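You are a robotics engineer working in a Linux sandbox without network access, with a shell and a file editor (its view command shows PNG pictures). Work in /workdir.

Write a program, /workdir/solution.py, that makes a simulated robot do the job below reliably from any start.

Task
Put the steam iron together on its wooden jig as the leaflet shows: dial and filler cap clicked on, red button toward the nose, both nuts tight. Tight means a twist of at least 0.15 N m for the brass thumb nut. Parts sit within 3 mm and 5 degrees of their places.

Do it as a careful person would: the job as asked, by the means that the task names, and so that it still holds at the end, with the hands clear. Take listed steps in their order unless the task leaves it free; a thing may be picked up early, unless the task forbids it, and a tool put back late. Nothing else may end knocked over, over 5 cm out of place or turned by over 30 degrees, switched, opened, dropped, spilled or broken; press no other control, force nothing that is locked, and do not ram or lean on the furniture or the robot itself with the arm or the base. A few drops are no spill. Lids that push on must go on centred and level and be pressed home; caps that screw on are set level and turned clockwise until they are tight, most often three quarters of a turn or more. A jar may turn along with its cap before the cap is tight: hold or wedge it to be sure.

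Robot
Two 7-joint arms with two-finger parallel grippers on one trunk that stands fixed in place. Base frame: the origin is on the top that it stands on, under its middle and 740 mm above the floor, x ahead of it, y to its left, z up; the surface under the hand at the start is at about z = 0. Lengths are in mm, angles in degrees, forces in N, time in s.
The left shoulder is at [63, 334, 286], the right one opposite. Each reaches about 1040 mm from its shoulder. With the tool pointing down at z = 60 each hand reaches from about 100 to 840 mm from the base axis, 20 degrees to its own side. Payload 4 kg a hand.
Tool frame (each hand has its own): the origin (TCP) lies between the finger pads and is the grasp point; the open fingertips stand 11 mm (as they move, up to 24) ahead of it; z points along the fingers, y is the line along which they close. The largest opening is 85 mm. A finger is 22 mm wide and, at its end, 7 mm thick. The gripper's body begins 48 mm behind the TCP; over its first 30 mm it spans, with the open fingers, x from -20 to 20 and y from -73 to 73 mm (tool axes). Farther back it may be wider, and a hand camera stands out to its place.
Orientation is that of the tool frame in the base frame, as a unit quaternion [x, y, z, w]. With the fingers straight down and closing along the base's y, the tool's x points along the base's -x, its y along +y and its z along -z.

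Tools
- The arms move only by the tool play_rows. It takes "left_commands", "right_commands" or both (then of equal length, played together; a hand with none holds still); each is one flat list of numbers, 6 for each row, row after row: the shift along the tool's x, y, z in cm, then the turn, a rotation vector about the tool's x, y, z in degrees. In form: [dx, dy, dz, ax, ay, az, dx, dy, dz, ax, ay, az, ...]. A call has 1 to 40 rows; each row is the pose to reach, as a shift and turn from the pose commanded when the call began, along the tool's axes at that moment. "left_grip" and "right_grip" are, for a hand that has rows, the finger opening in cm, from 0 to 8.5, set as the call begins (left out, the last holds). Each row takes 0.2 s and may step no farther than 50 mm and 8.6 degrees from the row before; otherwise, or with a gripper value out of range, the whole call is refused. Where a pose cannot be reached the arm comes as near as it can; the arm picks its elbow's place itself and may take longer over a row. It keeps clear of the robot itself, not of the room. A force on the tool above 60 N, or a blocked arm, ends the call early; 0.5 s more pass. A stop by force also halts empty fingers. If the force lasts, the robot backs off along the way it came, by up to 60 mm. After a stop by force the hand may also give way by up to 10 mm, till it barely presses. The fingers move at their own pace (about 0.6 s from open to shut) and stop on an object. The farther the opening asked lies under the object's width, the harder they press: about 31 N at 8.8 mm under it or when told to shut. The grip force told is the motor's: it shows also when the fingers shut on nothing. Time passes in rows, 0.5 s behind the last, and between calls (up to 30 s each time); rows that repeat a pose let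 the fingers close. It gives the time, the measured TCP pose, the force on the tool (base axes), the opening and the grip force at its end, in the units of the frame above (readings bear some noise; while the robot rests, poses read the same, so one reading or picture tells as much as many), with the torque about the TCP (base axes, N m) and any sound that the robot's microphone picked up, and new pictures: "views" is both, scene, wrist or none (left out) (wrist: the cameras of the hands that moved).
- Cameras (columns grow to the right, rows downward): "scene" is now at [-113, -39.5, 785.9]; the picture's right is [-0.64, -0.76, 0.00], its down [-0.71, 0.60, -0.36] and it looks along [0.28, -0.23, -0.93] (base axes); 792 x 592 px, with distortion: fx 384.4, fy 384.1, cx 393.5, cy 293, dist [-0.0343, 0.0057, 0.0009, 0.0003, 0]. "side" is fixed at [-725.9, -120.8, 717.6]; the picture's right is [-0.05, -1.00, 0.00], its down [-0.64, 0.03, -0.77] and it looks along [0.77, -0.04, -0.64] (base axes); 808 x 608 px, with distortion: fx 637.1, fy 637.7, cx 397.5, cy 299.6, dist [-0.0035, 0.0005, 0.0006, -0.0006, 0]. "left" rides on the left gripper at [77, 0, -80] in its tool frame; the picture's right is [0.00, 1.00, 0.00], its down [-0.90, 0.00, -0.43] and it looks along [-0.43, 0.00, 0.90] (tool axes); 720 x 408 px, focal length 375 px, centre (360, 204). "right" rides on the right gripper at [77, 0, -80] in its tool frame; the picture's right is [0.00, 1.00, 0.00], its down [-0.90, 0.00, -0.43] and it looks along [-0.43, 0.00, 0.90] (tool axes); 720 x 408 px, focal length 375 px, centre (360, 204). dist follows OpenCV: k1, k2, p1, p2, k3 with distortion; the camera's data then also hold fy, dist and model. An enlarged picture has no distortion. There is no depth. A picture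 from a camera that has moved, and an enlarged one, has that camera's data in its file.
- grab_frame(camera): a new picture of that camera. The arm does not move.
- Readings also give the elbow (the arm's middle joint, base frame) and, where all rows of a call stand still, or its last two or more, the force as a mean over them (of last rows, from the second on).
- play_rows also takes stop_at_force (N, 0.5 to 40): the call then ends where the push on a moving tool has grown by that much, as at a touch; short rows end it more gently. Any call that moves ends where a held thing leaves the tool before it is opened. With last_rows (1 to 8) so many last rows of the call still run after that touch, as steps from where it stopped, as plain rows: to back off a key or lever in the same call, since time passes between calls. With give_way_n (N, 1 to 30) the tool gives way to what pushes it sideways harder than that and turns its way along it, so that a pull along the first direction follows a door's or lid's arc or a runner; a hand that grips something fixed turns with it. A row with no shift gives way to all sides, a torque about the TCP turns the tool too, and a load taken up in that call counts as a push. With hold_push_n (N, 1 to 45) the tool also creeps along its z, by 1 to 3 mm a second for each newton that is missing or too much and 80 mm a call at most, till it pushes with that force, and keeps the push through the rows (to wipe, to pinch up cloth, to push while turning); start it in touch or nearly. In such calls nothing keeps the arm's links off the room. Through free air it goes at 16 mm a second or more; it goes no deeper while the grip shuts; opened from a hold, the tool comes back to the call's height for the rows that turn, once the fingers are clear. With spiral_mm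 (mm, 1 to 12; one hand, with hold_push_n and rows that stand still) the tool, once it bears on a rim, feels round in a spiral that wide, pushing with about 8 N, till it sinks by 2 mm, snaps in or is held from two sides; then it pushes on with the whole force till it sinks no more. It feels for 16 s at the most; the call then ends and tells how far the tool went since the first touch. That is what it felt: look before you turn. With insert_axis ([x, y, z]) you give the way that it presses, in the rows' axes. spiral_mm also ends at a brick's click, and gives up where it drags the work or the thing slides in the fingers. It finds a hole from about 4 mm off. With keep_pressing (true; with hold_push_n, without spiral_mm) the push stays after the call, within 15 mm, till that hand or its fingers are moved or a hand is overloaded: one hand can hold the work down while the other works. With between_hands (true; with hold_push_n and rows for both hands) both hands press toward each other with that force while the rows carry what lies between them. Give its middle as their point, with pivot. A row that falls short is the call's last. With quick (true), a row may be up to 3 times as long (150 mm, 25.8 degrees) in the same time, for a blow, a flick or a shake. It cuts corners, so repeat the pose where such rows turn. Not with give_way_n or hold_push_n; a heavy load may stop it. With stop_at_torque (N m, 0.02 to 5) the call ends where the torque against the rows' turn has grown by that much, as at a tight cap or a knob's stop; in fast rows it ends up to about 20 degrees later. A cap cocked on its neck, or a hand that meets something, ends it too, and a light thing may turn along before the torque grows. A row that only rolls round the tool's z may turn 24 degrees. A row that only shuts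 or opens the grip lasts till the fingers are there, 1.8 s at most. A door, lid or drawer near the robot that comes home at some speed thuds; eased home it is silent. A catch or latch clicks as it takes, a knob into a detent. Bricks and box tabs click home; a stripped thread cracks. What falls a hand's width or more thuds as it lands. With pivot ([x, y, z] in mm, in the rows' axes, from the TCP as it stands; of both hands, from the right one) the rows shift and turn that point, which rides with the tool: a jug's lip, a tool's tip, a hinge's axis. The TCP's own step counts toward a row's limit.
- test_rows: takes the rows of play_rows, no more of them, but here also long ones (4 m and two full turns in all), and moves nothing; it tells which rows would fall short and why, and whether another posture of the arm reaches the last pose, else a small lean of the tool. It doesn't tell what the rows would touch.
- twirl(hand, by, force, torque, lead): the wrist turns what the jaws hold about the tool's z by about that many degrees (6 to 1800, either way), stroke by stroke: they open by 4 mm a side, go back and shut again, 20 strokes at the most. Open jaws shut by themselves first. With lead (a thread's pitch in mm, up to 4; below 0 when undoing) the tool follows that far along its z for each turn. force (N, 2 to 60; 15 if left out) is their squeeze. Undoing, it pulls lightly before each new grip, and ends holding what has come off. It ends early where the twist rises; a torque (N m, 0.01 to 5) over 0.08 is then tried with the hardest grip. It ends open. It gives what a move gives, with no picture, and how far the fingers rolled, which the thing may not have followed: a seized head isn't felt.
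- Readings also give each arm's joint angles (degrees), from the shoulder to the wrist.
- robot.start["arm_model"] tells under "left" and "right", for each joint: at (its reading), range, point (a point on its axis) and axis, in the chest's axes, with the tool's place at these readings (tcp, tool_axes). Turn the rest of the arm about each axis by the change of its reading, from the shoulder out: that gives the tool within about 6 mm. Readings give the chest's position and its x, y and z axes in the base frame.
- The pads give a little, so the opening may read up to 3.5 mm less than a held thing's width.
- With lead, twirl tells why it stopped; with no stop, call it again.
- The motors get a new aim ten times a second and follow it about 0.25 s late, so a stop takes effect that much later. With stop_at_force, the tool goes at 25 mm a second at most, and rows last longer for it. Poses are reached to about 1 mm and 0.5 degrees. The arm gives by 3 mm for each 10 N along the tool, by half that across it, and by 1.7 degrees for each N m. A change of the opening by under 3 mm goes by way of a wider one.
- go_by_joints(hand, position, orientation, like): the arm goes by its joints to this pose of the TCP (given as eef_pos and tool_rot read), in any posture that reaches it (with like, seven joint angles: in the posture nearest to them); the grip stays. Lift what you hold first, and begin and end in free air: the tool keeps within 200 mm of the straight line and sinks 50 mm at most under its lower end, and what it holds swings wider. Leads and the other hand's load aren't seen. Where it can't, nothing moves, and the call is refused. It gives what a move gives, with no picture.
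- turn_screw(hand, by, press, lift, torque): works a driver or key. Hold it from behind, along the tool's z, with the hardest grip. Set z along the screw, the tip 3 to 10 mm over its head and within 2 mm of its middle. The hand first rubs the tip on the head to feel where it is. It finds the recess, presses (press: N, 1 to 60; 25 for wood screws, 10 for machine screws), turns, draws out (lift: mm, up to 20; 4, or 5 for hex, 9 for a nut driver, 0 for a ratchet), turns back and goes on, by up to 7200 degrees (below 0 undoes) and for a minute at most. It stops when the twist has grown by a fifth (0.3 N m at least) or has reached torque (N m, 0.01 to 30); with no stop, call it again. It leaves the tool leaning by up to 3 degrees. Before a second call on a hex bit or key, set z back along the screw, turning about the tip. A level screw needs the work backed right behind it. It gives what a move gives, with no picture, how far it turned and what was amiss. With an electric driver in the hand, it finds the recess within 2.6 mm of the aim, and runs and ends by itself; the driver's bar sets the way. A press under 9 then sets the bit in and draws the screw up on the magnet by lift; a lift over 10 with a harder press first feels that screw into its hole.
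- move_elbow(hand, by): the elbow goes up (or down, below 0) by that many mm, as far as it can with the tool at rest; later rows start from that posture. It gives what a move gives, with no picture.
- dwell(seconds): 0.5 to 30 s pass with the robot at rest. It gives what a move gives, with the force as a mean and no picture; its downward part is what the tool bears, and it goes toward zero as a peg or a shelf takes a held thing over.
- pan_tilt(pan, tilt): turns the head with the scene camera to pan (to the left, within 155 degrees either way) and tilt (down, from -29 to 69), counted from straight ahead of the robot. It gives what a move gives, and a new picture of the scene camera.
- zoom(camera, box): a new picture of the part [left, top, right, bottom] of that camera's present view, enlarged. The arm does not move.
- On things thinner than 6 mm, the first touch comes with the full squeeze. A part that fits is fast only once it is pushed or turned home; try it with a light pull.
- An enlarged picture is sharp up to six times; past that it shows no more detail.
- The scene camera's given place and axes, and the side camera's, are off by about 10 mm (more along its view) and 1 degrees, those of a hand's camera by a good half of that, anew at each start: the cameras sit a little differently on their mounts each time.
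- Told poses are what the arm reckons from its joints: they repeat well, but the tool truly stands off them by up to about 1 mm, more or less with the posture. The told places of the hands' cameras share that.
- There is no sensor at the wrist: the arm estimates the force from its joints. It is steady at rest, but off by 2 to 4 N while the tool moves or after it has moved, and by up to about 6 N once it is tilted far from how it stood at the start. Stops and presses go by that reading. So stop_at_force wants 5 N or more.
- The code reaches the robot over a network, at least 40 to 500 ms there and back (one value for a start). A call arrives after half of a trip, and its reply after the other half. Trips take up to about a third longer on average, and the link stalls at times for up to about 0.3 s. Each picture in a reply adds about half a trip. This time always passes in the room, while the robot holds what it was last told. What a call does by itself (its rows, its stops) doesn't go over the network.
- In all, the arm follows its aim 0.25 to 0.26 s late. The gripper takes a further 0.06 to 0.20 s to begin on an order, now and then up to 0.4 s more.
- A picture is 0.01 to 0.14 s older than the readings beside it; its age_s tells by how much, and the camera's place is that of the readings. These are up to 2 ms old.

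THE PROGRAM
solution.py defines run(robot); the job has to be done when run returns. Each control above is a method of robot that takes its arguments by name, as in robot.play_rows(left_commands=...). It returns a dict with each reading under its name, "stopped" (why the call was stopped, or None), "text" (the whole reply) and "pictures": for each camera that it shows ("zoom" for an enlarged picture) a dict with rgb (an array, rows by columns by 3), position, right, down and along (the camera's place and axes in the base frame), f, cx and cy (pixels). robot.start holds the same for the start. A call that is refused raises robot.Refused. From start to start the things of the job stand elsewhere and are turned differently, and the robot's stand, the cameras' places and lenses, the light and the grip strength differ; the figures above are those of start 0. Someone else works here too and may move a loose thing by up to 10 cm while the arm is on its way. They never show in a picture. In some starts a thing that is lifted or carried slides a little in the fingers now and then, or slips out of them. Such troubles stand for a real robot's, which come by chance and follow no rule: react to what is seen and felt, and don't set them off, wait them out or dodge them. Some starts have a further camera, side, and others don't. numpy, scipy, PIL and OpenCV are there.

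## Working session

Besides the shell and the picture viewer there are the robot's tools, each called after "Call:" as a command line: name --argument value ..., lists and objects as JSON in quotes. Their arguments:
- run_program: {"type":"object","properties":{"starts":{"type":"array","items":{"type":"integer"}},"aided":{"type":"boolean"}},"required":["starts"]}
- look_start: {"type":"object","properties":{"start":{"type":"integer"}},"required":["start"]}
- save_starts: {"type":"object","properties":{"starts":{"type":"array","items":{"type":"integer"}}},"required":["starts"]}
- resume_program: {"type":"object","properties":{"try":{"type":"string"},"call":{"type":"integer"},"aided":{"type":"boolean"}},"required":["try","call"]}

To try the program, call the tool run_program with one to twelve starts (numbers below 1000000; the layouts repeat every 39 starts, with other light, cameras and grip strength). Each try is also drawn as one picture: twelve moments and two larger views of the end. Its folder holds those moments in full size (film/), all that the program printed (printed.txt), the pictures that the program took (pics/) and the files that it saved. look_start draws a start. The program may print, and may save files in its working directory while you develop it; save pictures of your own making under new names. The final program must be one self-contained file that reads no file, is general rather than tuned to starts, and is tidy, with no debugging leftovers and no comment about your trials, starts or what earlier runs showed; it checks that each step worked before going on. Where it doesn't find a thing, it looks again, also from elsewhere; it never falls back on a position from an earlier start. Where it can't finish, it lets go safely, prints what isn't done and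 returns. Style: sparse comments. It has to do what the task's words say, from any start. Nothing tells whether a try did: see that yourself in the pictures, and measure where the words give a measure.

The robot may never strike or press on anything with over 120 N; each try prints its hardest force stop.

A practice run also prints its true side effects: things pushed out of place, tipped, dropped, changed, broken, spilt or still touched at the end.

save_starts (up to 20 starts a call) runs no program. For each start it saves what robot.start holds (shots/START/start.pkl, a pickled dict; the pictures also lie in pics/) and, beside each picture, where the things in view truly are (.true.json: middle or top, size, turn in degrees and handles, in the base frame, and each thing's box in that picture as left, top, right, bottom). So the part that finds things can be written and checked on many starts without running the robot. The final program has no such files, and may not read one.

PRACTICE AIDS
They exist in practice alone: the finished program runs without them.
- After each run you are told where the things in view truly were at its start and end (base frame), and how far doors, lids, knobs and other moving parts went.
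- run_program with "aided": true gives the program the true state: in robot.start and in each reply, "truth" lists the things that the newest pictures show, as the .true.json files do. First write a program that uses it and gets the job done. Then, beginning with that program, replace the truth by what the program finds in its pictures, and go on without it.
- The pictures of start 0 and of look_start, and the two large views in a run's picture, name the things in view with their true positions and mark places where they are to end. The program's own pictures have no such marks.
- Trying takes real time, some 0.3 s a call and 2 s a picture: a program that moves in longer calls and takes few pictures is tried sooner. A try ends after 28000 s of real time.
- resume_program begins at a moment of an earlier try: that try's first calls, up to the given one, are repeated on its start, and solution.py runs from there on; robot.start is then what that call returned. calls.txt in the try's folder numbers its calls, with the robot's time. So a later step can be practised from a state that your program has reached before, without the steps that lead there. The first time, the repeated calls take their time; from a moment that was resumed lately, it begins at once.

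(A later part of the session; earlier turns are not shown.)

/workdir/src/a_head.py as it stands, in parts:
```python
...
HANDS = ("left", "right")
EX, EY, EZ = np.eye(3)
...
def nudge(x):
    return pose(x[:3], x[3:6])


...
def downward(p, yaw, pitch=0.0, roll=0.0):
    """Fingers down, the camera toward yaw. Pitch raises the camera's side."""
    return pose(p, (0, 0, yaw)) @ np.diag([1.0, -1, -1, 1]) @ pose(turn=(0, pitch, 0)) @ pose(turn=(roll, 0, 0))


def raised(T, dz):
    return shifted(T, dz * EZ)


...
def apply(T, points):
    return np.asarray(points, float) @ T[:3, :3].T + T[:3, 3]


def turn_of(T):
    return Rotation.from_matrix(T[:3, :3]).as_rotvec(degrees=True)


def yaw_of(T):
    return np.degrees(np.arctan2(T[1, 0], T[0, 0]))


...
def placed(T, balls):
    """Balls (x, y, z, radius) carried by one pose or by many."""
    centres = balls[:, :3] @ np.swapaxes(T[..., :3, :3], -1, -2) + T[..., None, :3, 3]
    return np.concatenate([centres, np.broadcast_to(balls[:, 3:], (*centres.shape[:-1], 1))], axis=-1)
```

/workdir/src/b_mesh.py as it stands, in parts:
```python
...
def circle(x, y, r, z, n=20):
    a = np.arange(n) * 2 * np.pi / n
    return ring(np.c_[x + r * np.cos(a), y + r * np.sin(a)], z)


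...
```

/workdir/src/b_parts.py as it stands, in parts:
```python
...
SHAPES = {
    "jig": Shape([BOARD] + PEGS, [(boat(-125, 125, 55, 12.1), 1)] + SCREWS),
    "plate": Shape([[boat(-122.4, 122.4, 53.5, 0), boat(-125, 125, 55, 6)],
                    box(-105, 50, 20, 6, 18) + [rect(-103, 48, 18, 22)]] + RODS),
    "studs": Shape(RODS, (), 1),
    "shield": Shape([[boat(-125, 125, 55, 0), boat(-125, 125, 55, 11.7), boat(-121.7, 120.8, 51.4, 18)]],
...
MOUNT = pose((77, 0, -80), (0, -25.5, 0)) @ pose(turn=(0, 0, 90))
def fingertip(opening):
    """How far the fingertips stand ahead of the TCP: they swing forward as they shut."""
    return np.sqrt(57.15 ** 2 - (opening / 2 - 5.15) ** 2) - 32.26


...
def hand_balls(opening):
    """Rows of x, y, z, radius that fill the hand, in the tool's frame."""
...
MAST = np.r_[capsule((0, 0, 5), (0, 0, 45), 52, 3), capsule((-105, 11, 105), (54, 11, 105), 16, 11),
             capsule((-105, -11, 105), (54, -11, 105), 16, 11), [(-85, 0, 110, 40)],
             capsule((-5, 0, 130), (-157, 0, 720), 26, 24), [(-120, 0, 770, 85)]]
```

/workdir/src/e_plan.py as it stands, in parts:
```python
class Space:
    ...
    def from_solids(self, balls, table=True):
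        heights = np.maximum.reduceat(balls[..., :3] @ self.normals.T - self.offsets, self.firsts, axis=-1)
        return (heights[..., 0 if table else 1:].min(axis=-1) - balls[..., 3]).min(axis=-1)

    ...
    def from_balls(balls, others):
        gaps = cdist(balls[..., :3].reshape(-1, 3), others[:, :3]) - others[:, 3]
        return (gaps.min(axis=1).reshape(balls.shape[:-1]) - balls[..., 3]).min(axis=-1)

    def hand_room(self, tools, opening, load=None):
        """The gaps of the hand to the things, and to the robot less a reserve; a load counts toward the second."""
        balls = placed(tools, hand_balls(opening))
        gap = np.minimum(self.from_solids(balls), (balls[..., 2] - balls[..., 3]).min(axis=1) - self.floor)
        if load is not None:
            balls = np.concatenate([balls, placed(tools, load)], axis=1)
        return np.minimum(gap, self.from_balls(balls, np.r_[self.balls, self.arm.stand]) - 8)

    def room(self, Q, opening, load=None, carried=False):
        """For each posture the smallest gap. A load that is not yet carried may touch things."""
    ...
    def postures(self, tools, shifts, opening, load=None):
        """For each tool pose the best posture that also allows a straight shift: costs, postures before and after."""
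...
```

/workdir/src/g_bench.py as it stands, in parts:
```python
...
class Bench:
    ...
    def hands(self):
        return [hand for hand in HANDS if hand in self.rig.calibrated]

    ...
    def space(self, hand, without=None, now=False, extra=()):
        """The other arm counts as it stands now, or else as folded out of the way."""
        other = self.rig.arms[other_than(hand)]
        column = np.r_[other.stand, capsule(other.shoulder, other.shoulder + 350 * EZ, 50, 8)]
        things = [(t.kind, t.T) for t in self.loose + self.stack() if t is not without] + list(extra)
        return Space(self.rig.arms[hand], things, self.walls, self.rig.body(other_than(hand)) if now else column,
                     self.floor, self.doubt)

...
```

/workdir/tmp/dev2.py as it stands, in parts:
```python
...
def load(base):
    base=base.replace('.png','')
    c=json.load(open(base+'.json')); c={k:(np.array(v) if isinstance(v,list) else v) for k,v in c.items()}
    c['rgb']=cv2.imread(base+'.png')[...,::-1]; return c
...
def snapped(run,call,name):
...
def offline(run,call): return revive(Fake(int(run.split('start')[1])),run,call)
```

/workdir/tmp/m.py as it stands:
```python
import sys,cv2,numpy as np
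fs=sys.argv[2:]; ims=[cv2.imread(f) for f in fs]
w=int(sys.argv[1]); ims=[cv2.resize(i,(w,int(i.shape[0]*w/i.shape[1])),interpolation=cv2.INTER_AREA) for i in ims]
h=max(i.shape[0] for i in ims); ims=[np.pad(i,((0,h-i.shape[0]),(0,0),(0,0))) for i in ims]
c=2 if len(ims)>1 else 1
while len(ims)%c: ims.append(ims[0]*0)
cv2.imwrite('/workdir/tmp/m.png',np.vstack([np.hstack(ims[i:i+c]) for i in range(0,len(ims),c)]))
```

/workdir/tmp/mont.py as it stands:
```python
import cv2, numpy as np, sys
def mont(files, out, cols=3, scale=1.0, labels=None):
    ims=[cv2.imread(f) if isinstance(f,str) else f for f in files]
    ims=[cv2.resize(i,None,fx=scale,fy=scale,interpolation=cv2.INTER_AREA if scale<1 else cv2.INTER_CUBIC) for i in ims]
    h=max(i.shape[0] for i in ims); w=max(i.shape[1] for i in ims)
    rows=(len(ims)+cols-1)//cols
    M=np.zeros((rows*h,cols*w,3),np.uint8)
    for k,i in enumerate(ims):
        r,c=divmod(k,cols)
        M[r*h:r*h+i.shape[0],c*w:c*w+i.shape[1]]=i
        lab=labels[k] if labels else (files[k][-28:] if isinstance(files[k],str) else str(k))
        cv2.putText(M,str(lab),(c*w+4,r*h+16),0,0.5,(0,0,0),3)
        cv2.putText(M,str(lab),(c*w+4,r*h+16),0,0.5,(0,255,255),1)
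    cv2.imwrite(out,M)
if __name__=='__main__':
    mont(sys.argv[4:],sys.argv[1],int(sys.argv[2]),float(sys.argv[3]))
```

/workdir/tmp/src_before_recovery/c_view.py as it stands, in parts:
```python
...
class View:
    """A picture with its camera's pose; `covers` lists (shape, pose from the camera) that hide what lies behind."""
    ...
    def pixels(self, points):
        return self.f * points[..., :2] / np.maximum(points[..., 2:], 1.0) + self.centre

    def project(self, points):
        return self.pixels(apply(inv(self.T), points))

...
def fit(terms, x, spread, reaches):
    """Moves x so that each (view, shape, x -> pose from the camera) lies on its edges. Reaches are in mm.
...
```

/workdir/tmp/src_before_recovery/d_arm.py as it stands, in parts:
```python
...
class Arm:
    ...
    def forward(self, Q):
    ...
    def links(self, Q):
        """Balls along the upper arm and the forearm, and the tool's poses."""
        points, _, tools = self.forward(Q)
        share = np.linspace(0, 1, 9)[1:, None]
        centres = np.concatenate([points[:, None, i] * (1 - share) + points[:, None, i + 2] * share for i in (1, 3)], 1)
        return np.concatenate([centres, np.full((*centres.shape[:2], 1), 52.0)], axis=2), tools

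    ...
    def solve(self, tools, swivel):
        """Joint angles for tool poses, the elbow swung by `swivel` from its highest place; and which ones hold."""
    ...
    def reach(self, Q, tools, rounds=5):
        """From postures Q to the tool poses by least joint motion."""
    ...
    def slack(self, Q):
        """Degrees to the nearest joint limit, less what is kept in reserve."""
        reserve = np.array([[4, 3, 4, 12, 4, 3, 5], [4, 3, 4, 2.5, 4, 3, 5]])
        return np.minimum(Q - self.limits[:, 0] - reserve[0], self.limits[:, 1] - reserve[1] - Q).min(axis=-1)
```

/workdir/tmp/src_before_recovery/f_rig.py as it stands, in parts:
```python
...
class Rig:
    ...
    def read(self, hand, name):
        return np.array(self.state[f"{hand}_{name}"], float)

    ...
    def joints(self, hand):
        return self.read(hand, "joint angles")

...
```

View /workdir/tmp/m.png

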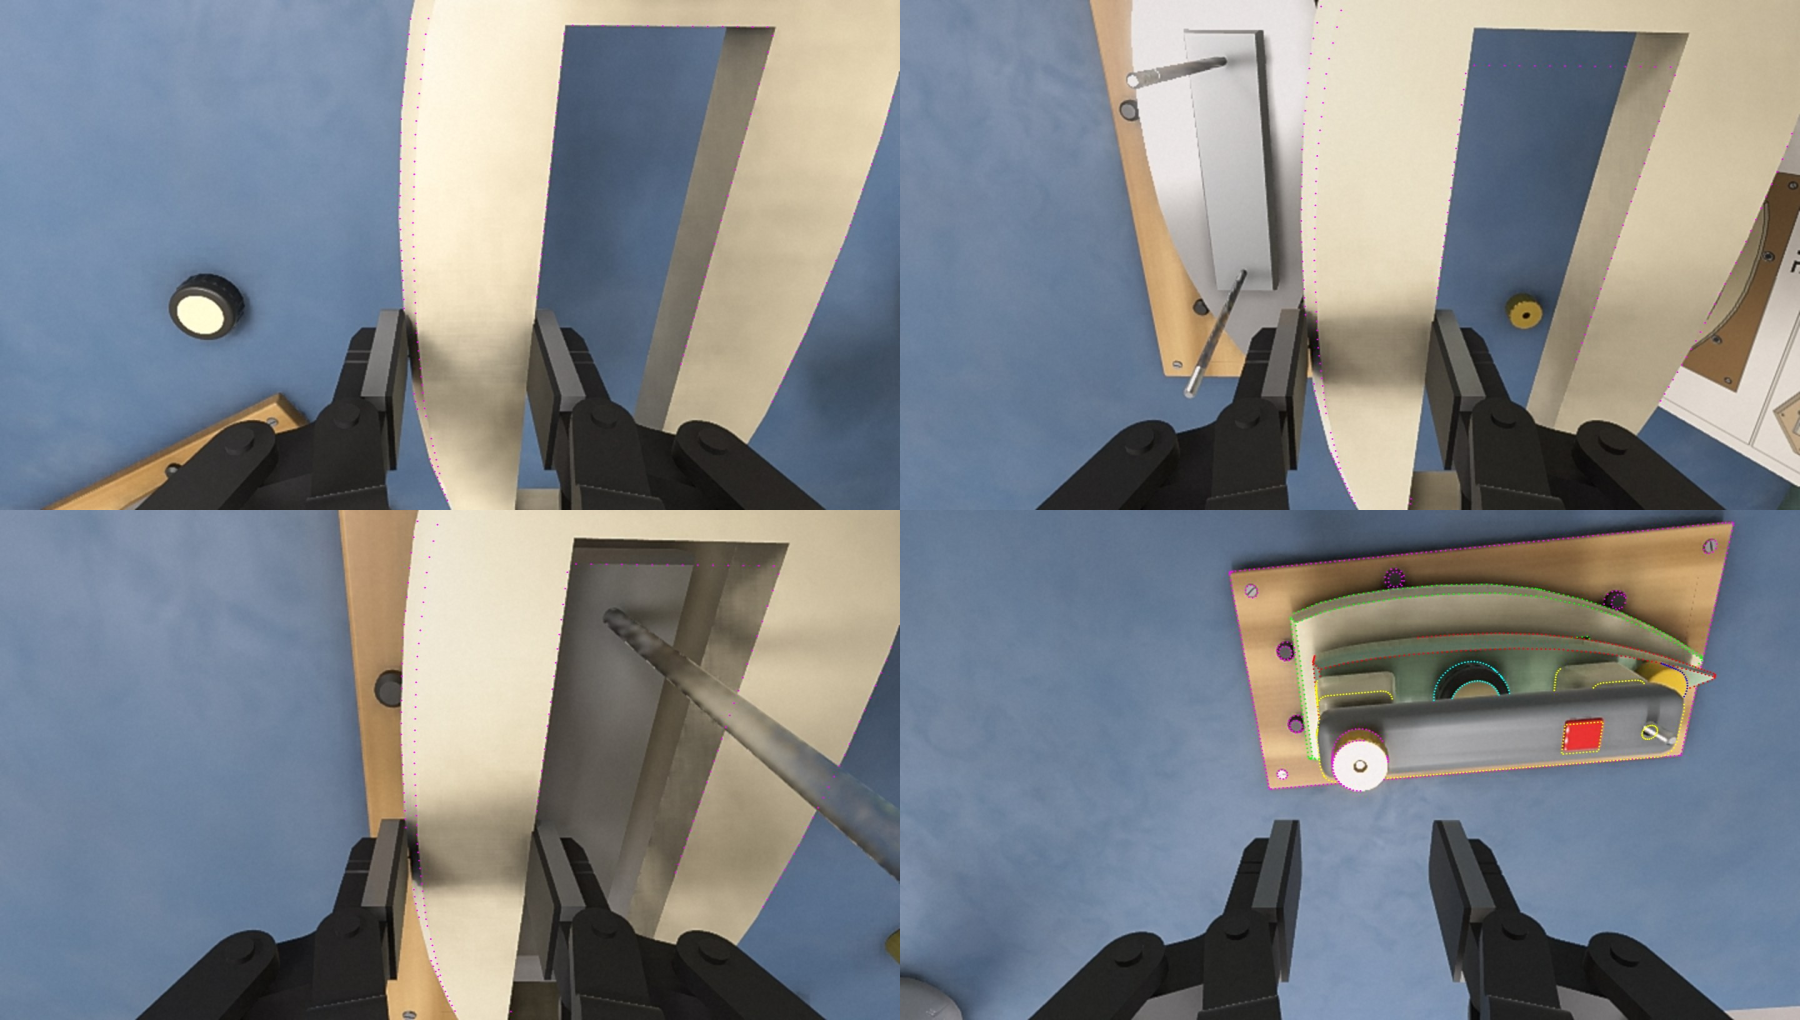

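```bash
cd /workdir && cat > tmp/t20.py <<'E'
exec(open('/workdir/tmp/dev2.py').read())
shape=SHAPES['shield']
for run,c0,cs in (('023_start69',153,(158,162,170,193)),('023_start42',135,(140,148,150,177))):
    s0,it=snapped(run,c0,'held'); seen=it[0][1]
    j=offline(run,159 if '69' in run else 136); camera=MOUNT@j.rig.lens[j.hand]
    print(run,'in tool',(camera@seen)[:3,3],turn_of(camera@seen))
    for c in cs:
        s,it=snapped(run,c,'held')
        for spread in ([3,0.1,3,0.05,3,0.05],[3,1,3,1,3,1]):
            place=lambda x: inv(camera)@nudge(x)@camera@seen
            res=[]
            for tilt in (0,-7,7):
                for x in (0,-7,7):
                    for z in (0,6):
                        xx,sh,n,se=fit([(s,shape,place)],(x,0,z,0,tilt,0),spread,(4,2.5,1.5,1,0.7))
                        res.append((sh,n,xx,se))
            res.sort(key=lambda r:-r[0])
            for r in res[:2]: print('  ',c,spread[1],round(r[0],2),r[1],r[2],r[3])
E
python tmp/t20.py
```

```text
023_start69 in tool [-24.08  37.96  30.65] [  -0.09 -179.77    0.24]
   158 0.1 0.76 177 [-6.96  0.13  3.17  0.01  5.04  0.04] [0.32 0.05 0.15 0.05 0.15 0.04]
   158 0.1 0.76 176 [-6.92  0.13  3.16  0.02  5.04  0.04] [0.36 0.05 0.15 0.05 0.16 0.04]
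   158 1 0.9 178 [-0.9  -0.03  1.98  0.25  3.84  0.75] [0.09 0.08 0.2  0.15 0.14 0.08]
   158 1 0.9 178 [-0.9  -0.04  2.01  0.23  3.84  0.76] [0.09 0.08 0.2  0.15 0.14 0.08]
   162 0.1 0.76 176 [-5.67  0.14  2.93  0.02  4.85  0.06] [0.12 0.05 0.14 0.05 0.15 0.04]
   162 0.1 0.76 179 [-5.66  0.14  2.9   0.02  4.81  0.06] [0.12 0.05 0.14 0.05 0.15 0.04]
   162 1 0.85 178 [-0.91 -0.04  2.03  0.21  3.82  0.76] [0.08 0.08 0.18 0.14 0.13 0.07]
   162 1 0.85 178 [-0.9  -0.04  2.03  0.21  3.82  0.77] [0.08 0.08 0.18 0.14 0.13 0.07]
   170 0.1 0.74 176 [-5.51  0.16  2.53  0.01  3.06  0.05] [0.09 0.05 0.14 0.05 0.15 0.04]
   170 0.1 0.74 176 [-5.52  0.16  2.55  0.01  3.08  0.05] [0.09 0.05 0.14 0.05 0.15 0.04]
   170 1 0.84 173 [-0.28 -0.02  1.52  0.3   1.74  0.87] [0.09 0.08 0.19 0.15 0.13 0.07]
   170 1 0.84 173 [-0.28 -0.03  1.55  0.28  1.74  0.87] [0.09 0.08 0.19 0.15 0.13 0.07]
   193 0.1 0.74 174 [-6.87  0.17  1.58 -0.   -0.38  0.04] [0.12 0.05 0.14 0.05 0.14 0.04]
   193 0.1 0.74 174 [-6.84  0.17  1.55  0.   -0.41  0.04] [0.12 0.05 0.14 0.05 0.14 0.04]
   193 1 0.85 176 [ 1.06 -0.    0.73  0.26 -2.33  1.02] [0.11 0.09 0.21 0.16 0.13 0.08]
   193 1 0.85 176 [ 1.06 -0.01  0.77  0.23 -2.33  1.03] [0.11 0.09 0.21 0.16 0.13 0.08]
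023_start42 in tool [-25.89  37.87  31.14] [  -0.05 -179.86   -0.54]
   140 0.1 0.81 167 [-3.84  0.14  1.42 -0.01  3.7   0.06] [0.13 0.05 0.11 0.05 0.14 0.04]
   140 0.1 0.81 167 [-3.83  0.13  1.44 -0.01  3.74  0.06] [0.13 0.05 0.11 0.05 0.14 0.04]
   140 1 0.87 154 [ 0.99 -0.2   1.1  -0.25  2.7   0.77] [1.32 0.11 0.22 0.15 0.28 0.15]
   140 1 0.87 153 [-1.64 -0.08  1.39 -0.19  3.25  0.5 ] [1.23 0.11 0.22 0.15 0.26 0.14]
   148 0.1 0.79 168 [-4.55  0.15  1.54 -0.01  3.78  0.06] [0.11 0.05 0.11 0.05 0.13 0.04]
   148 0.1 0.79 168 [-4.56  0.15  1.54 -0.01  3.79  0.06] [0.11 0.05 0.11 0.05 0.13 0.04]
   148 1 0.84 153 [ 0.37 -0.18  1.18 -0.24  2.84  0.72] [1.3  0.12 0.23 0.15 0.27 0.15]
   148 1 0.84 155 [-1.67 -0.07  1.36 -0.16  3.24  0.5 ] [1.23 0.12 0.22 0.15 0.26 0.15]
   150 0.1 0.82 165 [-5.86  0.16  1.31 -0.01  2.39  0.03] [0.09 0.05 0.11 0.05 0.13 0.04]
   150 0.1 0.82 165 [-5.86  0.16  1.32 -0.02  2.4   0.03] [0.09 0.05 0.11 0.05 0.13 0.04]
   150 1 0.86 153 [-1.34 -0.07  1.   -0.15  1.54  0.58] [1.24 0.11 0.2  0.15 0.26 0.14]
   150 1 0.86 152 [-0.98 -0.09  0.97 -0.17  1.47  0.62] [1.24 0.11 0.2  0.15 0.27 0.14]
   177 0.1 0.8 164 [-8.06  0.08  1.63 -0.02  0.77 -0.  ] [0.13 0.05 0.12 0.05 0.16 0.04]
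   177 0.1 0.79 164 [-8.02  0.08  1.59 -0.02  0.7   0.  ] [0.13 0.05 0.12 0.05 0.16 0.04]
   177 1 0.86 152 [-1.04 -0.27  1.45 -0.35 -0.64  0.75] [1.23 0.11 0.2  0.15 0.28 0.14]
   177 1 0.86 150 [-0.62 -0.28  1.39 -0.35 -0.74  0.79] [1.27 0.11 0.2  0.16 0.28 0.14]
```

```bash
cd /workdir && for s in 70 46; do grep -n "KEEP step cap\|Setback" runs/023_start$s/log.txt | head -5; awk '/KEEP step cap/{f=1} f' runs/023_start$s/log.txt | cut -c1-220 | sed 's/  */ /g' | grep -v "TRUE\|note\|inspect" | head -22; done
```

```text
134:Setback: the fingers did not shut on the dial as they should.
169:[251] KEEP step cap
203:Setback: no hand gets at the cap.
204:[292] KEEP step cap
205:Setback: no hand gets at the cap.
[251] KEEP step cap
[251] plan cap seat right 1.7 [ 12. 48. -0. 60. 0. 72. -73.] None
[258] plan cap seat right 1.1 [ 12. 49. -0. 59. 0. 72. -73.] None
[261] close look [-0.39 -0.04] 1.0
[267] held cap 0.99 69 [ 0.04 -0.35 0.34] [ 0. 0. -0.] tries 0
[271] held cap 0.97 69 [ 0.22 -0.46 0.63] [ 0.04 0.03 -0. ] tries 0
[272] KEEP insert
[272] line up 99.35 0.47
[276] held cap 1.0 67 [-0.37 0.56 -0.12] [ 0.76 0.44 -0. ] tries 0
[276] studs 1.0 28 [-0.13 -0. -0.66] [0.39 0.4 0.09]
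[276] line up 1.28 0.71
[280] held cap 1.0 67 [ 0.01 -0.02 0.04] [ 0.03 0.02 -0. ] tries 0
[280] studs 1.0 28 [-0.14 -0. -0.64] [0.39 0.4 0.1 ]
[280] line up 1.04 0.54
[283] held cap 1.0 67 [-0.03 0.03 -0.03] [ 0.22 0.13 -0. ] tries 0
[283] studs 1.0 28 [-0.13 -0. -0.67] [0.39 0.4 0.09]
[283] line up 0.45 0.38
[286] held cap 0.97 67 [ 0.14 -0.25 0.21] [-0.82 -0.47 0. ] tries 0
[286] stage 2 0.0 [0.59 0.5 2.15] [-0.24 -0.51 45. ] [-0.4 0.3 1.4]
[291] studs 0.95 197 [-0.83 0.1 -0.82] [0.23 0.18 0.07]
[291] verify cap 0.91 [-0.27 0.49 -1.22] 0.48 0.07
Setback: no hand gets at the cap.
140:[209] KEEP step cap
169:Setback: no hand gets at the cap.
170:[245] KEEP step cap
171:Setback: no hand gets at the cap.
172:[246] KEEP step cap
[209] KEEP step cap
[209] plan cap seat left 1.7 [34. 34. -0. 89. 0. 58. 46.] None
[213] plan cap seat left 1.3 [34. 34. -0. 89. 0. 58. 46.] None
[216] close look [0.08 0.19] 0.97
[222] held cap 0.96 69 [1.56 0.29 0.31] [ 0. 0. -0.] tries 0
[226] held cap 1.0 68 [ 0.11 -0.39 0.57] [0.44 0.07 0. ] tries 0
[229] KEEP insert
[229] line up 98.54 0.16
[233] held cap 0.97 69 [ 0.02 0.03 -0.01] [0.55 0.09 0. ] tries 0
[233] studs 1.0 89 [-0.01 -0. 0.17] [0.39 0.4 0.04]
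[233] line up 0.9 0.62
[236] held cap 0.97 69 [ 0.01 -0.03 0.03] [0.04 0.01 0. ] tries 0
[236] studs 0.99 91 [-0.02 -0. 0.18] [0.39 0.4 0.04]
[236] line up 0.38 0.27
[239] held cap 0.94 70 [ 0.01 -0.13 0.13] [-0.21 -0.03 -0. ] tries 0
[239] stage 2 0.0 [-0.52 0.27 1.46] [-0.29 -0.38 74.99] [-0.5 0.6 -1.1]
[244] studs 0.95 255 [0.66 0.66 0.2 ] [0.29 0.12 0.06]
[244] verify cap 1.0 [-0.91 0.18 -1.99] 0.16 -0.15
Setback: no hand gets at the cap.
[245] KEEP step cap
Setback: no hand gets at the cap.
[246] KEEP step cap
```

```bash
cd /workdir && cat > tmp/t21.py <<'E'
exec(open('/workdir/tmp/dev2.py').read())
for run,c in (('023_start70',292),('023_start46',245)):
    j=offline(run,c); b=j.bench
    foot=(b.jig@b.mounted['cap'])[:3,3]; print(run,foot,[(n,T[:3,3]) for n,T in b.mounted.items()])
    tools=np.array([downward(foot+(16+fingertip(0))*EZ,yaw) for yaw in range(-180,180,15)])
    for h in HANDS:
        sp=b.space(h); print(h,sp.hand_room(raised(tools,4),14).round(1)[::2], sp.postures(raised(tools,4),115*EZ,14)[0].round(1)[::2])
E
python tmp/t21.py; grep -h "heard: snap\|stop_at_force': 11" runs/023_*/log.txt | cut -c1-210; sed -n 120,135p runs/023_start70/log.txt | cut -c1-200
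```

```text
023_start70 [685.55 -38.42  64.82] [('plate', array([ 1.02,  0.49, 13.37])), ('shield', array([ 1.58,  0.25, 19.15])), ('tank', array([ 2.13,  1.28, 37.32])), ('dial', array([-24.97,   1.02,  66.89])), ('cap', array([73.59,  1.8 , 64.82]))]
left [ 3.5  3.6 -3.1 -2.  -3.1  2.9  3.5  3.6 -3.1 -2.  -3.1  2.9] [inf inf inf inf inf inf inf inf inf inf inf inf]
right [ 3.5  3.6 -3.1 -2.  -3.1  2.9  3.5  3.6 -3.1 -2.  -3.1  2.9] [inf inf inf inf inf inf inf inf inf inf inf inf]
023_start46 [ 261.46 -329.79   63.21] [('plate', array([-1.24, -0.29, 13.49])), ('shield', array([ 0.34,  0.12, 19.55])), ('tank', array([-1.12, -0.37, 36.9 ])), ('dial', array([-28.4 ,  -0.71,  66.33])), ('cap', array([69.86,  0.01, 63.21]))]
left [-3.4 -4.6  2.5  3.7  2.8 -4.6 -3.4 -4.6  2.5  3.7  2.8 -4.6] [inf inf inf inf inf inf inf inf inf inf inf inf]
right [-3.4 -4.6  2.5  3.7  2.8 -4.6 -3.4 -4.6  2.5  3.7  2.8 -4.6] [inf inf inf inf inf inf inf inf inf inf inf inf]
[241]  > play_rows {'stop_at_force': 11} t 412.5 [ 311.2 -182.5   91. ] F [ 1.5 -0.3  2.1] w 40.0 35.7 | row 15: FORCE;  |  / heard: snap / row 15: FORCE; 
[276]  > play_rows {'stop_at_force': 11} t 466.8 [ 308.9 -283.6   91.9] F [ 1.  -0.4  2.4] w 23.5 35.7 | row 17: FORCE;  |  / heard: snap / row 17: FORCE; 
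[206]  > play_rows {'stop_at_force': 11} t 346.3 [ 259.3 -230.6   91.1] F [0.6 0.5 0.8] w 39.7 22.4 | row 16: FORCE;  |  / heard: snap / row 16: FORCE; 
[218]  > play_rows {'stop_at_force': 11} t 396.1 [583.3 -40.1  91.8] F [-0.4 -0.2  2. ] w 38.8 20.3 | row 16: FORCE;  |  / heard: snap / row 16: FORCE; 
[252]  > play_rows {'stop_at_force': 11} t 452.2 [681.8 -39.9  92.7] F [-0.4 -0.8  1. ] w 23.9 20.2 | row 16: FORCE;  |  / heard: snap / row 16: FORCE; 
[218]  > play_rows {'stop_at_force': 11} t 349.1 [ 310.  -232.7   86.8] F [0.  0.8 1.1] w 38.1 33.8 | row 15: FORCE;  |  / row 15: FORCE; 
[227]  > play_rows {'stop_at_force': 24} t 368.8 [ 312.7 -232.7  104.3] F [-1.6  5.  17.2] w 0.0 25.0 | None |  / heard: snap
[313]  > play_rows {'stop_at_force': 11} t 496.1 [ 310.3 -331.5   93.2] F [-0.1  0.8 -0.2] w 23.6 35.0 | row 16: FORCE;  |  / heard: snap / row 16: FORCE; 
[222]  > play_rows {'stop_at_force': 11} t 419.6 [581.  -39.7  90.8] F [-0.7  0.1  0.6] w 39.7 33.7 | row 17: FORCE;  |  / heard: snap / row 17: FORCE; 
[255]  > play_rows {'stop_at_force': 11} t 474.6 [684.5 -45.3  92.9] F [1.1 0.4 0.2] w 23.7 34.4 | row 16: FORCE;  |  / heard: snap / row 16: FORCE; 
[233]  > play_rows {'stop_at_force': 7} t 443.5 [ 271.4 -281.3   91.9] F [-0.5  0.6 -0.9] w 38.7 33.1 | None |  / heard: snap
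[236]  > play_rows {'stop_at_force': 11} t 447.3 [ 271.4 -281.5   91.8] F [-1.8  1.8 -0.2] w 38.7 33.0 | row 14: FORCE;  |  / row 14: FORCE; 
[268]  > play_rows {'stop_at_force': 11} t 495.9 [ 263.4 -385.9   94. ] F [-2.2 -0.4  2. ] w 23.7 33.2 | row 11: FORCE;  |  / heard: snap / row 11: FORCE; 
[363]  > play_rows {'stop_at_force': 11} t 765.3 [584.9 -40.5  93.8] F [-0.1  1.   1.2] w 38.1 25.3 | row 15: FORCE;  |  / heard: snap / row 15: FORCE; 
[402]  > play_rows {'stop_at_force': 11} t 832.3 [680.5 -40.5  92.6] F [-2.6 -0.6  9.8] w 24.0 26.5 | None |  / heard: snap
[248]  > play_rows {'stop_at_force': 11} t 492.3 [583.3 -39.3  90.7] F [-0.9  0.4  2. ] w 38.9 40.1 | row 16: FORCE;  |  / heard: snap / row 16: FORCE; 
[246]  > play_rows {'stop_at_force': 11} t 441.3 [484.2 -40.3  87.8] F [ 0.6 -1.2  0.5] w 38.1 44.9 | row 14: FORCE;  |  / heard: snap / row 14: FORCE; 
[279]  > play_rows {'stop_at_force': 11} t 490.0 [585.  -41.8  92.1] F [-0.5  0.6 -1.2] w 23.7 45.2 | row 17: FORCE;  |  / heard: snap / row 17: FORCE; 
      TRUE [610.0, -39.0] 0.0 0 [44.0, 82.0] est [612.33 -40.31  44.63] -0.6 0.0
[187]   stage 7 0.0 [-0.28 -0.14  7.26] [-0.1  -0.2  -0.21] [0.4 1.4 1.3]
[189]   held tank 0.83 220 [-0.02 -0.02  0.26] [-0.   -0.11 -0.  ] tries 53
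      TRUE [611.0, -39.0] 0.0 0 [36.0, 73.0] est [613.45 -39.75  36.24] -0.1 0.2
[189]   stage 0 0.0 [ 0.86  0.42 -1.13] [ 0.04 -0.07  0.25] [-0.3 -0.8  3.5]
[192]   inspect 0.83 1023 [-0.12 -0.32 -0.26 -0.03 -0.01 -0.01] pl[-0.04  0.2  -0.06] sh[ 0.03  0.08 -0.01] ta[ 1.59  1.31  0.22  0.42 -0.78  0.27]
[192] verify tank 0.78 [1.63 1.11 0.22] 0.89 0.32
      TRUE [611.0, -39.0] 0.0 0 [36.0, 73.0] est [614.19 -38.87  37.59] -0.1 0.7
[192] KEEP step dial
[192] plan dial seat right 0.4 [ 42.  55.   0.  45.  -0.  79. -22.] None
[196] note right ca(659,-195|0.65) di(546,108|0.97) ha(745,51,-66|0.57) le(668,289,-6|0.60) nu(456,115|0.82) nu(421,36|0.73) 
[196] plan dial seat right 0.2 [ 42.  55.   0.  46.  -0.  79. -22.] None
[199]   close look [-0.15 -0.33] 0.94
      TRUE [544.0, 108.0] 162.0 0 [0.0, 16.0] est [546.04 107.23   0.  ] -0.0 0.0
Setback: the fingers did not shut on the dial as they should.
[205] KEEP step dial
```

```bash
cd /workdir && cat >> tmp/t21.py <<'E'
    sp=b.space('right'); k=sp.hand_room(raised(tools,4),14).argmax()
    Q,ok=sp.arm.solve(raised(tools,4)[k:k+1],np.zeros(1)); print(Q,ok,sp.arm.slack(Q))
    for dz in np.linspace(0,115,7):
        T=raised(tools[k:k+1],4+dz); Q,ok=sp.arm.reach(Q,T,3); print(dz,ok,sp.room(Q,14),sp.hand_room(T,14))
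E
python tmp/t21.py | tail -9; sed -n 134,168p runs/023_start70/log.txt | grep -v "TRUE\|note\|insp" | cut -c1-200 | head; ls runs/023_start70/ | head -80 | tr '\n' ' '
```

```text
right [-3.4 -4.6  2.5  3.7  2.8 -4.6 -3.4 -4.6  2.5  3.7  2.8 -4.6] [inf inf inf inf inf inf inf inf inf inf inf inf]
[[ -0.19   9.08   0.07 145.44  -0.03  25.47 -74.71]] [False] [-2.94]
0.0 [False] [3.69] [3.69]
19.166666666666668 [False] [7.45] [7.45]
38.333333333333336 [ True] [8.85] [8.85]
57.5 [ True] [19.23] [19.23]
76.66666666666667 [ True] [19.23] [19.23]
95.83333333333334 [ True] [31.35] [31.35]
115.0 [ True] [50.52] [50.52]
Setback: the fingers did not shut on the dial as they should.
[205] KEEP step dial
[205] plan dial seat right 0.3 [ 42.  55.   0.  46.  -0.  79. -22.] None
[217] plan dial seat left 1.1 [ 17.  47.  -0.  64.   0.  70. -77.] None
[222] plan dial seat left 0.4 [ 17.  47.  -0.  64.   0.  70. -77.] None
[225]   close look [-0.44 -0.35] 0.9
[231]   held dial 0.86 243 [ 1.01 -0.5   0.55] [-0.04  0.02  0.  ] tries 0
[235]   held dial 0.95 242 [0.03 0.12 0.29] [-0.37  0.21 -0.  ] tries 0
[236] KEEP insert
[236]   line up 96.95 0.41
calls.txt d061_close.jpg d061_close.pkl d066_held.jpg d066_held.pkl d069_held.jpg d069_held.pkl d074_held.jpg d074_held.pkl d076_held.jpg d076_held.pkl d076_insp0.jpg d076_insp0.pkl d076_insp1.jpg d076_insp1.pkl d080_held.jpg d080_held.pkl d082_held.jpg d082_held.pkl d084_held.jpg d084_held.pkl d086_held.jpg d086_held.pkl d089_insp0.jpg d089_insp0.pkl d096_close.jpg d096_close.pkl d101_held.jpg d101_held.pkl d104_held.jpg d104_held.pkl d109_held.jpg d109_held.pkl d120_close.jpg d120_close.pkl d125_held.jpg d125_held.pkl d128_held.jpg d128_held.pkl d133_held.jpg d133_held.pkl d135_held.jpg d135_held.pkl d135_insp0.jpg d135_insp0.pkl d135_insp1.jpg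 d135_insp1.pkl d139_held.jpg d139_held.pkl d142_held.jpg d142_held.pkl d144_held.jpg d144_held.pkl d147_insp0.jpg d147_insp0.pkl d154_close.jpg d154_close.pkl d159_held.jpg d159_held.pkl d162_held.jpg d162_held.pkl d167_held.jpg d167_held.pkl d169_held.jpg d169_held.pkl d169_insp0.jpg d169_insp0.pkl d169_insp1.jpg d169_insp1.pkl d173_held.jpg d173_held.pkl d175_held.jpg d175_held.pkl d177_held.jpg d177_held.pkl d179_held.jpg d179_held.pkl d181_held.jpg d181_held.pkl d183_held.jpg 
```

```bash
cd /workdir && cat > tmp/t21.py <<'E'
exec(open('/workdir/tmp/dev2.py').read())
for run,c,h in (('023_start70',292,'right'),('023_start46',245,'left')):
    j=offline(run,c); b=j.bench
    foot=(b.jig@b.mounted['cap'])[:3,3]
    tools=np.array([downward(foot+(16+fingertip(0))*EZ,yaw) for yaw in range(-180,180,15)])
    sp=b.space(h); hr=sp.hand_room(raised(tools,4),14)
    for k in np.flatnonzero(hr>0.3)[::3]:
        Q,ok=sp.arm.solve(raised(tools,4)[k:k+1],np.zeros(1)); out=[]
        for dz in np.linspace(0,115,7):
            T=raised(tools[k:k+1],4+dz); Q,ok=sp.arm.reach(Q,T,3); out.append((bool(ok[0]),round(float(sp.room(Q,14)[0]))))
        print(run,Q.round(),out)
    print(b.hands(), sp.postures(raised(tools,4),115*EZ,14)[0])
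E
python tmp/t21.py; grep -n "20[0-5]\]" runs/023_start70/log.txt | cut -c1-200; sed -n 198,206p runs/023_start70/calls.txt
```

```text
023_start70 [[ 25.  67.   0.   8.  -0. 105. 155.]] [(True, 4), (True, 14), (True, 14), (True, 24), (True, 24), (True, 33), (False, 52)]
023_start70 [[ 25.  67.   0.   8.  -0. 105. -55.]] [(True, 3), (True, 3), (True, 11), (True, 18), (True, 20), (True, 33), (False, 52)]
023_start70 [[ 25.  67.   0.   8.  -0. 105. -10.]] [(True, 4), (True, 9), (True, 11), (True, 21), (True, 21), (True, 33), (False, 52)]
023_start70 [[ 25.  67.   0.   8.  -0. 105. 140.]] [(True, 4), (True, 8), (True, 11), (True, 21), (True, 21), (True, 33), (False, 52)]
['left', 'right'] [inf inf inf inf inf inf inf inf inf inf inf inf inf inf inf inf inf inf inf inf inf inf inf inf]
023_start46 [[ 73.  66.   0.  10.  -0. 104.  47.]] [(True, 3), (True, 3), (True, 9), (True, 16), (True, 18), (True, 31), (False, 51)]
023_start46 [[ 73.  66.   0.  10.  -0. 104.   2.]] [(True, 4), (True, 7), (True, 9), (True, 19), (True, 19), (True, 31), (False, 51)]
023_start46 [[  73.   66.    0.   10.   -0.  104. -148.]] [(True, 4), (True, 7), (True, 9), (True, 19), (True, 19), (True, 31), (False, 51)]
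023_start46 [[ 73.  66.   0.  10.  -0. 104. 167.]] [(True, 3), (True, 3), (True, 9), (True, 16), (True, 18), (True, 31), (False, 51)]
['left', 'right'] [inf inf inf inf inf inf inf inf inf inf inf inf inf inf inf inf inf inf inf inf inf inf inf inf]
135:[205] KEEP step dial
136:[205] plan dial seat right 0.3 [ 42.  55.   0.  46.  -0.  79. -22.] None
198 407.5 s play_rows
199 407.8 s grab_frame
200 409.8 s play_rows
201 412.8 s play_rows
202 415.0 s play_rows
203 416.4 s dwell
204 418.2 s play_rows
205 421.7 s play_rows
206 424.4 s play_rows
```

```bash
cd /workdir && awk '/^\[29[0-9]\]|^\[3[0-9][0-9]\]/{f=1} f' runs/023_start72/log.txt | grep -v "TRUE\|note\|held\|inspect" | cut -c1-420 | head -24; ls runs/023_start72/*.png runs/023_start72/film | head -20
```

```text
[290]   stage 95.5 0.0 [ 0.05 -0.01 95.46] [-0.15 -0.02  0.02] [2.6 0.1 2.1]
[292]   stage 90 1.3 [-0.07  0.23 89.91] [0.3  0.05 0.04] [ 1.7 -0.1  2.4]
[294]   stage 68 0.0 [-0.08 -0.05 67.63] [-0.19  0.01  0.04] [ 1.7 -0.7  2.6]
[296]   stage 38 0.0 [ 0.01 -0.76 38.3 ] [-0.2   0.02  0.04] [ 2.3 -0.5  3.4]
[298]   stage 7 0.0 [-0.42  0.89  6.91] [0.27 0.08 0.03] [ 1.8 -0.5  2.6]
[300]   stage 0 0.0 [ 0.52 -0.17 -0.07] [ 0.11 -0.4   0.06] [-0.5  0.6  6.7]
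[303] verify tank 0.76 [ 0.93  0.2  -0.35] 0.69 0.13
[303] KEEP step dial
[303] plan dial seat right 0.8 [  67.   41.   -0.   75.    0.   64. -127.] None
[308] plan dial seat right 0.5 [  66.   42.   -0.   73.    0.   65. -127.] None
[311]   close look [-0.06  0.35] 0.97
[328]   posture off left [-11.12   0.08 -10.96  -0.02   0.05  -0.2    0.15]
[329]   posture off left [-22.54   0.37 -21.72  -0.55   0.     0.11   0.7 ]
[332]   posture off left [-10.6   4.7  -9.    9.5  -5.5 -10.2   0.9]
[332]  > go_by_joints {'hand': 'left'} t 678.3 [-135.7  169.5  373.5] F [1.7 0.5 1.8] w 72.3 0.0 | stopped: the arm was blocked; the commanded pose is now the measured one | hardest press of base, trunk or arm so far: 59 N / stops so far: 1 / stopped: the arm was blocked; the commanded pose is now the measured one
Setback: the left arm was stopped: stopped (left hand): the arm was blocked; the commanded pose is now the measured one.
[333] lay down [353.93  74.81] 0
[334]   posture off left [-11.3   4.7  -9.1   6.2  -4.   -6.5   0.9]
[334]  > go_by_joints {'hand': 'left'} t 683.4 [-128.   163.5  391.4] F [1.8 0.1 2.7] w 72.3 0.0 | stopped: the arm was blocked (forearm on something outside); the commanded pose is now the measured one | hardest press of base, trunk or arm so far: 62 N / stops so far: 2 / stopped: the arm was blocked (forearm on something outside); the commanded pose is now the measured one
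[336]  > play_rows {'stop_at_force': 7} t 694.5 [282.9 191.4  26.4] F [ 0.1 -1.4  3. ] w 39.3 39.3 | row 9: FORCE;  |  / the left forearm leant on something, up to 9 N / hardest press of base, trunk or arm so far: 62 N / stops so far: 2 / row 9: FORCE; 
[337]  > play_rows {'stop_at_force': 7} t 695.9 [283.1 191.7  26.4] F [-0.3 -1.   2.7] w 39.3 39.4 | row 3: FORCE;  |  / the left forearm leant on something, up to 6 N / hardest press of base, trunk or arm so far: 62 N / stops so far: 2 / row 3: FORCE; 
[339] KEEP step dial
[349]   posture off left [10.04 -0.28  9.61  0.35  0.67 -0.13 -0.6 ]
[360] plan dial seat right 1.0 [ 67.  41.  -0.  74.   0.  64. -87.] None
runs/023_start72/film.png

runs/023_start72/film:
00_0s.png
01_22s.png
02_66s.png
03_94s.png
04_136s.png
05_194s.png
06_274s.png
07_380s.png
08_525s.png
09_620s.png
10_730s.png
11_776s.png
```

View /workdir/runs/023_start72/film/10_730s.png

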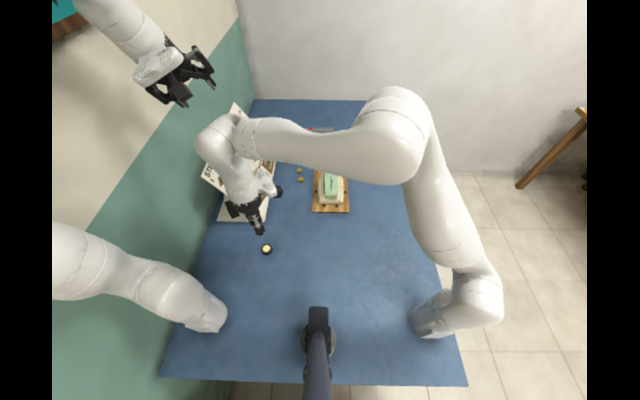

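```bash
cd /workdir && cat > tmp/t22.py <<'E'
exec(open('/workdir/tmp/dev2.py').read())
j=offline('023_start72',339); b=j.bench; r=j.rig
print(b.jig[:3,3],yaw_of(b.jig),b.walls,b.area)
for h in HANDS: print(h,r.joints(h),r.arms[h].shoulder)
q=r.joints('left'); sp=b.space('left',now=True); L,T=sp.arm.links(q)
print(L[0].round()); print('room',sp.room(q[None],72), 'balls',sp.from_balls(L,sp.balls),'mast',sp.from_balls(L,MAST),'solids',sp.from_solids(L))
print([(round(float(np.min(norm(MAST[:,:3]-l[:3],axis=1)-MAST[:,3])-52))) for l in L[0]])
E
python tmp/t22.py; sed -n 320,335p runs/023_start72/calls.txt
```

```text
[612.05 -40.42   0.  ] 0.04905427260024229 [(array([ 1., -0.,  0.]), np.float64(-351.21784436726387)), (array([0., 1., 0.]), np.float64(-413.526749592593)), (array([-1.,  0.,  0.]), np.float64(-1328.1650470072375)), (array([-0., -1.,  0.]), np.float64(-450.12952808471783))] [[-366.07 -412.53]
 [1339.29 -420.19]
 [1343.23  457.1 ]
 [-362.13  464.76]]
left [123.6  -5.3  -9.1  96.2  -4.   93.4 145.1] [ 59.9 330.1 285.7]
right [  68.4   39.6    3.    69.7   -1.9   70.6 -125.5] [  59.9 -329.9  285.7]
[[  67.  331.  338.   52.]
 [  70.  335.  390.   52.]
 [  73.  340.  443.   52.]
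 [  75.  344.  495.   52.]
 [  78.  348.  548.   52.]
 [  81.  352.  600.   52.]
 [  84.  356.  652.   52.]
 [  87.  360.  705.   52.]
 [  59.  332.  704.   52.]
 [  32.  304.  703.   52.]
 [   5.  275.  703.   52.]
 [ -22.  247.  702.   52.]
 [ -50.  219.  701.   52.]
 [ -77.  190.  701.   52.]
 [-104.  162.  700.   52.]
 [-131.  134.  699.   52.]]
room [6.66] balls [14.66] mast [14.66] solids [37.44]
[275, 285, 295, 305, 316, 303, 290, 283, 246, 209, 173, 137, 103, 70, 40, 15]
320 650.5 s grab_frame
321 651.0 s zoom
322 657.1 s go_by_joints
323 659.0 s go_by_joints
324 660.9 s go_by_joints
325 662.9 s go_by_joints
326 664.7 s go_by_joints
327 668.0 s go_by_joints
328 669.8 s go_by_joints
329 671.7 s go_by_joints
330 674.6 s go_by_joints
331 676.4 s go_by_joints
332 678.3 s go_by_joints
333 680.9 s play_rows
334 683.4 s go_by_joints
335 692.0 s play_rows
```

```bash
cd /workdir && cat > tmp/t23.py <<'E'
exec(open('/workdir/tmp/dev2.py').read())
out=[]
for i in range(39):
    f=f'/workdir/shots/{i}/pics/000_side.png'
    if not os.path.exists(f): continue
    v=View(load(f)); uv=v.project(np.array([[-120,0,770.]]))[0]; d=apply(inv(v.T),[[-120,0,770.]])[0]
    print(i,v.T[:3,3].round(),uv.round(),d.round())
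    if d[2]>0 and -50<uv[1]<600 and 0<uv[0]<800 and len(out)<4:
        img=v.rgb[...,::-1].copy()
        for b in MAST:
            p=apply(inv(v.T),b[None,:3])[0]; u=v.pixels(p); cv2.circle(img,(int(u[0]),int(u[1])),int(b[3]*v.f/p[2]),(255,0,255),1)
        cv2.imwrite(f'/workdir/tmp/s{len(out)}.png',img); out.append(i)
print(out)
E
python tmp/t23.py; ls runs/023_start72/pics | head -3; grep -v "^\[.*note\|TRUE" runs/023_start72/log.txt | grep "blocked" | cut -c1-130
```

```text
0 [-726. -121.  718.] [ 176. -331.] [-149. -423.  428.]
1 [-117. -261.  788.] [-2097.  -236.] [-246.  -53.   71.]
2 [-64. 256. 919.] [1091.  200.] [225. -32. 198.]
3 [-57. 952. 831.] [ 900. -323.] [ 485. -600.  564.]
4 [-313.  540.  726.] [ 942. -419.] [ 261. -344.  380.]
5 [1182. -544. 1206.] [ 250. -294.] [-223. -898. 1151.]
6 [-93. 170. 957.] [837. 318.] [141.   6. 212.]
7 [-108.  285.  856.] [1119. -101.] [ 203. -113.  186.]
8 [ 45. 930. 777.] [ 876. -364.] [ 413. -571.  628.]
9 [-145.  452.  995.] [953.  -2.] [ 301. -163.  371.]
10 [-180. -321.  868.] [ 93. -54.] [-134. -156.  271.]
11 [1249. -377.  785.] [ 229. -362.] [ -262. -1032.   939.]
12 [ -36. -386.  851.] [-1281.    33.] [-371.  -59.  145.]
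13 [-310.  285.  755.] [ 757. -392.] [ 118. -226.  230.]
14 [  74. -736.  940.] [-237. -363.] [-431. -451.  467.]
15 [1045. -366.  921.] [ 202. -341.] [-275. -901.  792.]
16 [-207.  428.  670.] [1075. -692.] [ 213. -311.  242.]
17 [-352. 1190.  938.] [ 818. -164.] [ 502. -552.  971.]
18 [ 30. 428. 818.] [1305. -383.] [ 296. -223.  266.]
19 [-178.  466. 1153.] [677. 155.] [ 195. -100.  564.]
20 [-180.  460.  625.] [1024. -765.] [ 206. -350.  268.]
21 [ -40. -260.  876.] [-1284.   450.] [-268.   24.  113.]
22 [-55. 414. 814.] [1328. -423.] [ 281. -218.  226.]
23 [1089. -292.  866.] [ 246. -433.] [-191. -927.  813.]
24 [-177. -175.  745.] [-3543. -1357.] [-169.  -71.   31.]
25 [-278. -231.  822.] [ 305. -184.] [ -32. -169.  227.]
26 [1265. -381.  722.] [ 257. -304.] [-213. -920. 1084.]
27 [ 446.  967. 1065.] [ 734. -166.] [ 391. -541.  947.]
28 [-279. -920.  667.] [-121. -333.] [-457. -557.  602.]
29 [-253.  436.  665.] [ 951. -540.] [ 208. -314.  277.]
30 [1217. -593.  765.] [ 154. -257.] [-407. -932. 1051.]
31 [-139. -274.  746.] [-2100.  -785.] [-243. -106.   74.]
32 [-259.  255.  744.] [ 822. -503.] [ 106. -200.  185.]
33 [-208. -252.  618.] [-2906. -3200.] [-209. -221.   44.]
34 [-215.  172.  980.] [644. 243.] [ 92. -21. 271.]
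35 [ -80. -220.  876.] [-840.  464.] [-220.   29.  108.]
36 [1032. -654.  690.] [ 187. -218.] [-337. -831.  978.]
37 [  -6. 1186. 1052.] [ 756. -239.] [ 423. -633.  958.]
38 [-53. 443. 943.] [1045. -151.] [ 275. -192.  344.]
[19, 34]
000_left.json
000_left.png
000_right.json
[332]  > go_by_joints {'hand': 'left'} t 678.3 [-135.7  169.5  373.5] F [1.7 0.5 1.8] w 72.3 0.0 | stopped: the arm was blocked; t
Setback: the left arm was stopped: stopped (left hand): the arm was blocked; the commanded pose is now the measured one.
[334]  > go_by_joints {'hand': 'left'} t 683.4 [-128.   163.5  391.4] F [1.8 0.1 2.7] w 72.3 0.0 | stopped: the arm was blocked (f
[367]  > go_by_joints {'hand': 'left'} t 759.0 [-65.6 139.7 313.5] F [ 0.8 -1.1  3.2] w 72.3 0.2 | stopped: the arm was blocked (f
Setback: the left arm was stopped: stopped (left hand): the arm was blocked (forearm on something outside); the commanded pose is 
[370]  > go_by_joints {'hand': 'left'} t 764.9 [-152.2  218.8  386.8] F [ 0.9 -0.9  3.6] w 72.3 0.1 | stopped: the arm was blocked
Setback: the left arm was stopped: stopped (left hand): the arm was blocked (forearm on something outside); the commanded pose is 
[372]  > go_by_joints {'hand': 'left'} t 768.8 [-150.5  210.7  392.1] F [3.  0.  3.3] w 72.3 0.1 | stopped: the arm was blocked (f
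Setback: the left arm was stopped: stopped (left hand): the arm was blocked (forearm on something outside); the commanded pose is 
[374]  > go_by_joints {'hand': 'left'} t 773.5 [-147.7  190.7  398.2] F [3.2 3.2 2.1] w 72.3 0.1 | stopped: the arm was blocked (f
Setback: the left arm was stopped: stopped (left hand): the arm was blocked (forearm on something outside); the commanded pose is 
[376]  > go_by_joints {'hand': 'left'} t 776.2 [-127.1  167.8  418. ] F [ 3.2 -0.9  3.6] w 72.3 0.0 | stopped: the arm was blocked
```

```bash
cd /workdir && python tmp/m.py 800 tmp/s0.png tmp/s1.png; grep -n "KEEP" runs/023_start72/log.txt | tail -6; cat > tmp/t22.py <<'E'
exec(open('/workdir/tmp/dev2.py').read())
for c in sorted(int(os.path.basename(f)[1:-4]) for f in glob.glob('/workdir/runs/023_start72/k*.pkl'))[-6:]:
    j=offline('023_start72',c); b=j.bench; r=j.rig
    q=r.joints('left'); sp=b.space('left',now=True); L,T=sp.arm.links(q); P=sp.arm.forward(q)[0][0]
    print(c,q,'wrist',P[5].round(),'tcp',T[0,:3,3].round(),'mast',sp.from_balls(L,MAST).round(), sp.from_balls(placed(T,hand_balls(72)),MAST).round(),r.state.get('head pan, tilt'))
E
python tmp/t22.py; grep pan_tilt runs/023_start72/calls.txt | tail -3
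```

```text
193:[275] KEEP insert
231:[303] KEEP step dial
251:[339] KEEP step dial
259:[368] KEEP step dial
264:[371] KEEP step dial
269:[373] KEEP step dial
275 [ 34.6  50.6  -2.4  44.8   1.7  85.1 144.3] wrist [579. -41. 524.] tcp [576. -40. 214.] mast [265.] [447.] [-10.1, 51.3]
303 [ 34.   50.5  -4.2  45.5   3.5  84.3 143. ] wrist [578. -40. 522.] tcp [577. -39. 212.] mast [266.] [447.] [-10.1, 51.3]
339 [123.6  -5.3  -9.1  96.2  -4.   93.4 145.1] wrist [-131.  134.  699.] tcp [-128.  163.  391.] mast [15.] [41.] [-10.1, 51.3]
368 [115.2  -5.5  -5.4 110.9  -1.8  81.  145.6] wrist [-77. 107. 621.] tcp [-65. 140. 313.] mast [42.] [45.] [-10.1, 51.3]
371 [126.8  -4.9 -22.   96.4  -1.8  95.1 146.8] wrist [-184.  200.  694.] tcp [-152.  219.  387.] mast [86.] [106.] [-10.1, 51.3]
373 [125.7  -4.8 -21.   95.4  -2.   95.7 147. ] wrist [-180.  190.  700.] tcp [-151.  211.  392.] mast [74.] [94.] [-10.1, 51.3]
55 101.9 s pan_tilt
354 737.9 s pan_tilt
358 741.7 s pan_tilt
```

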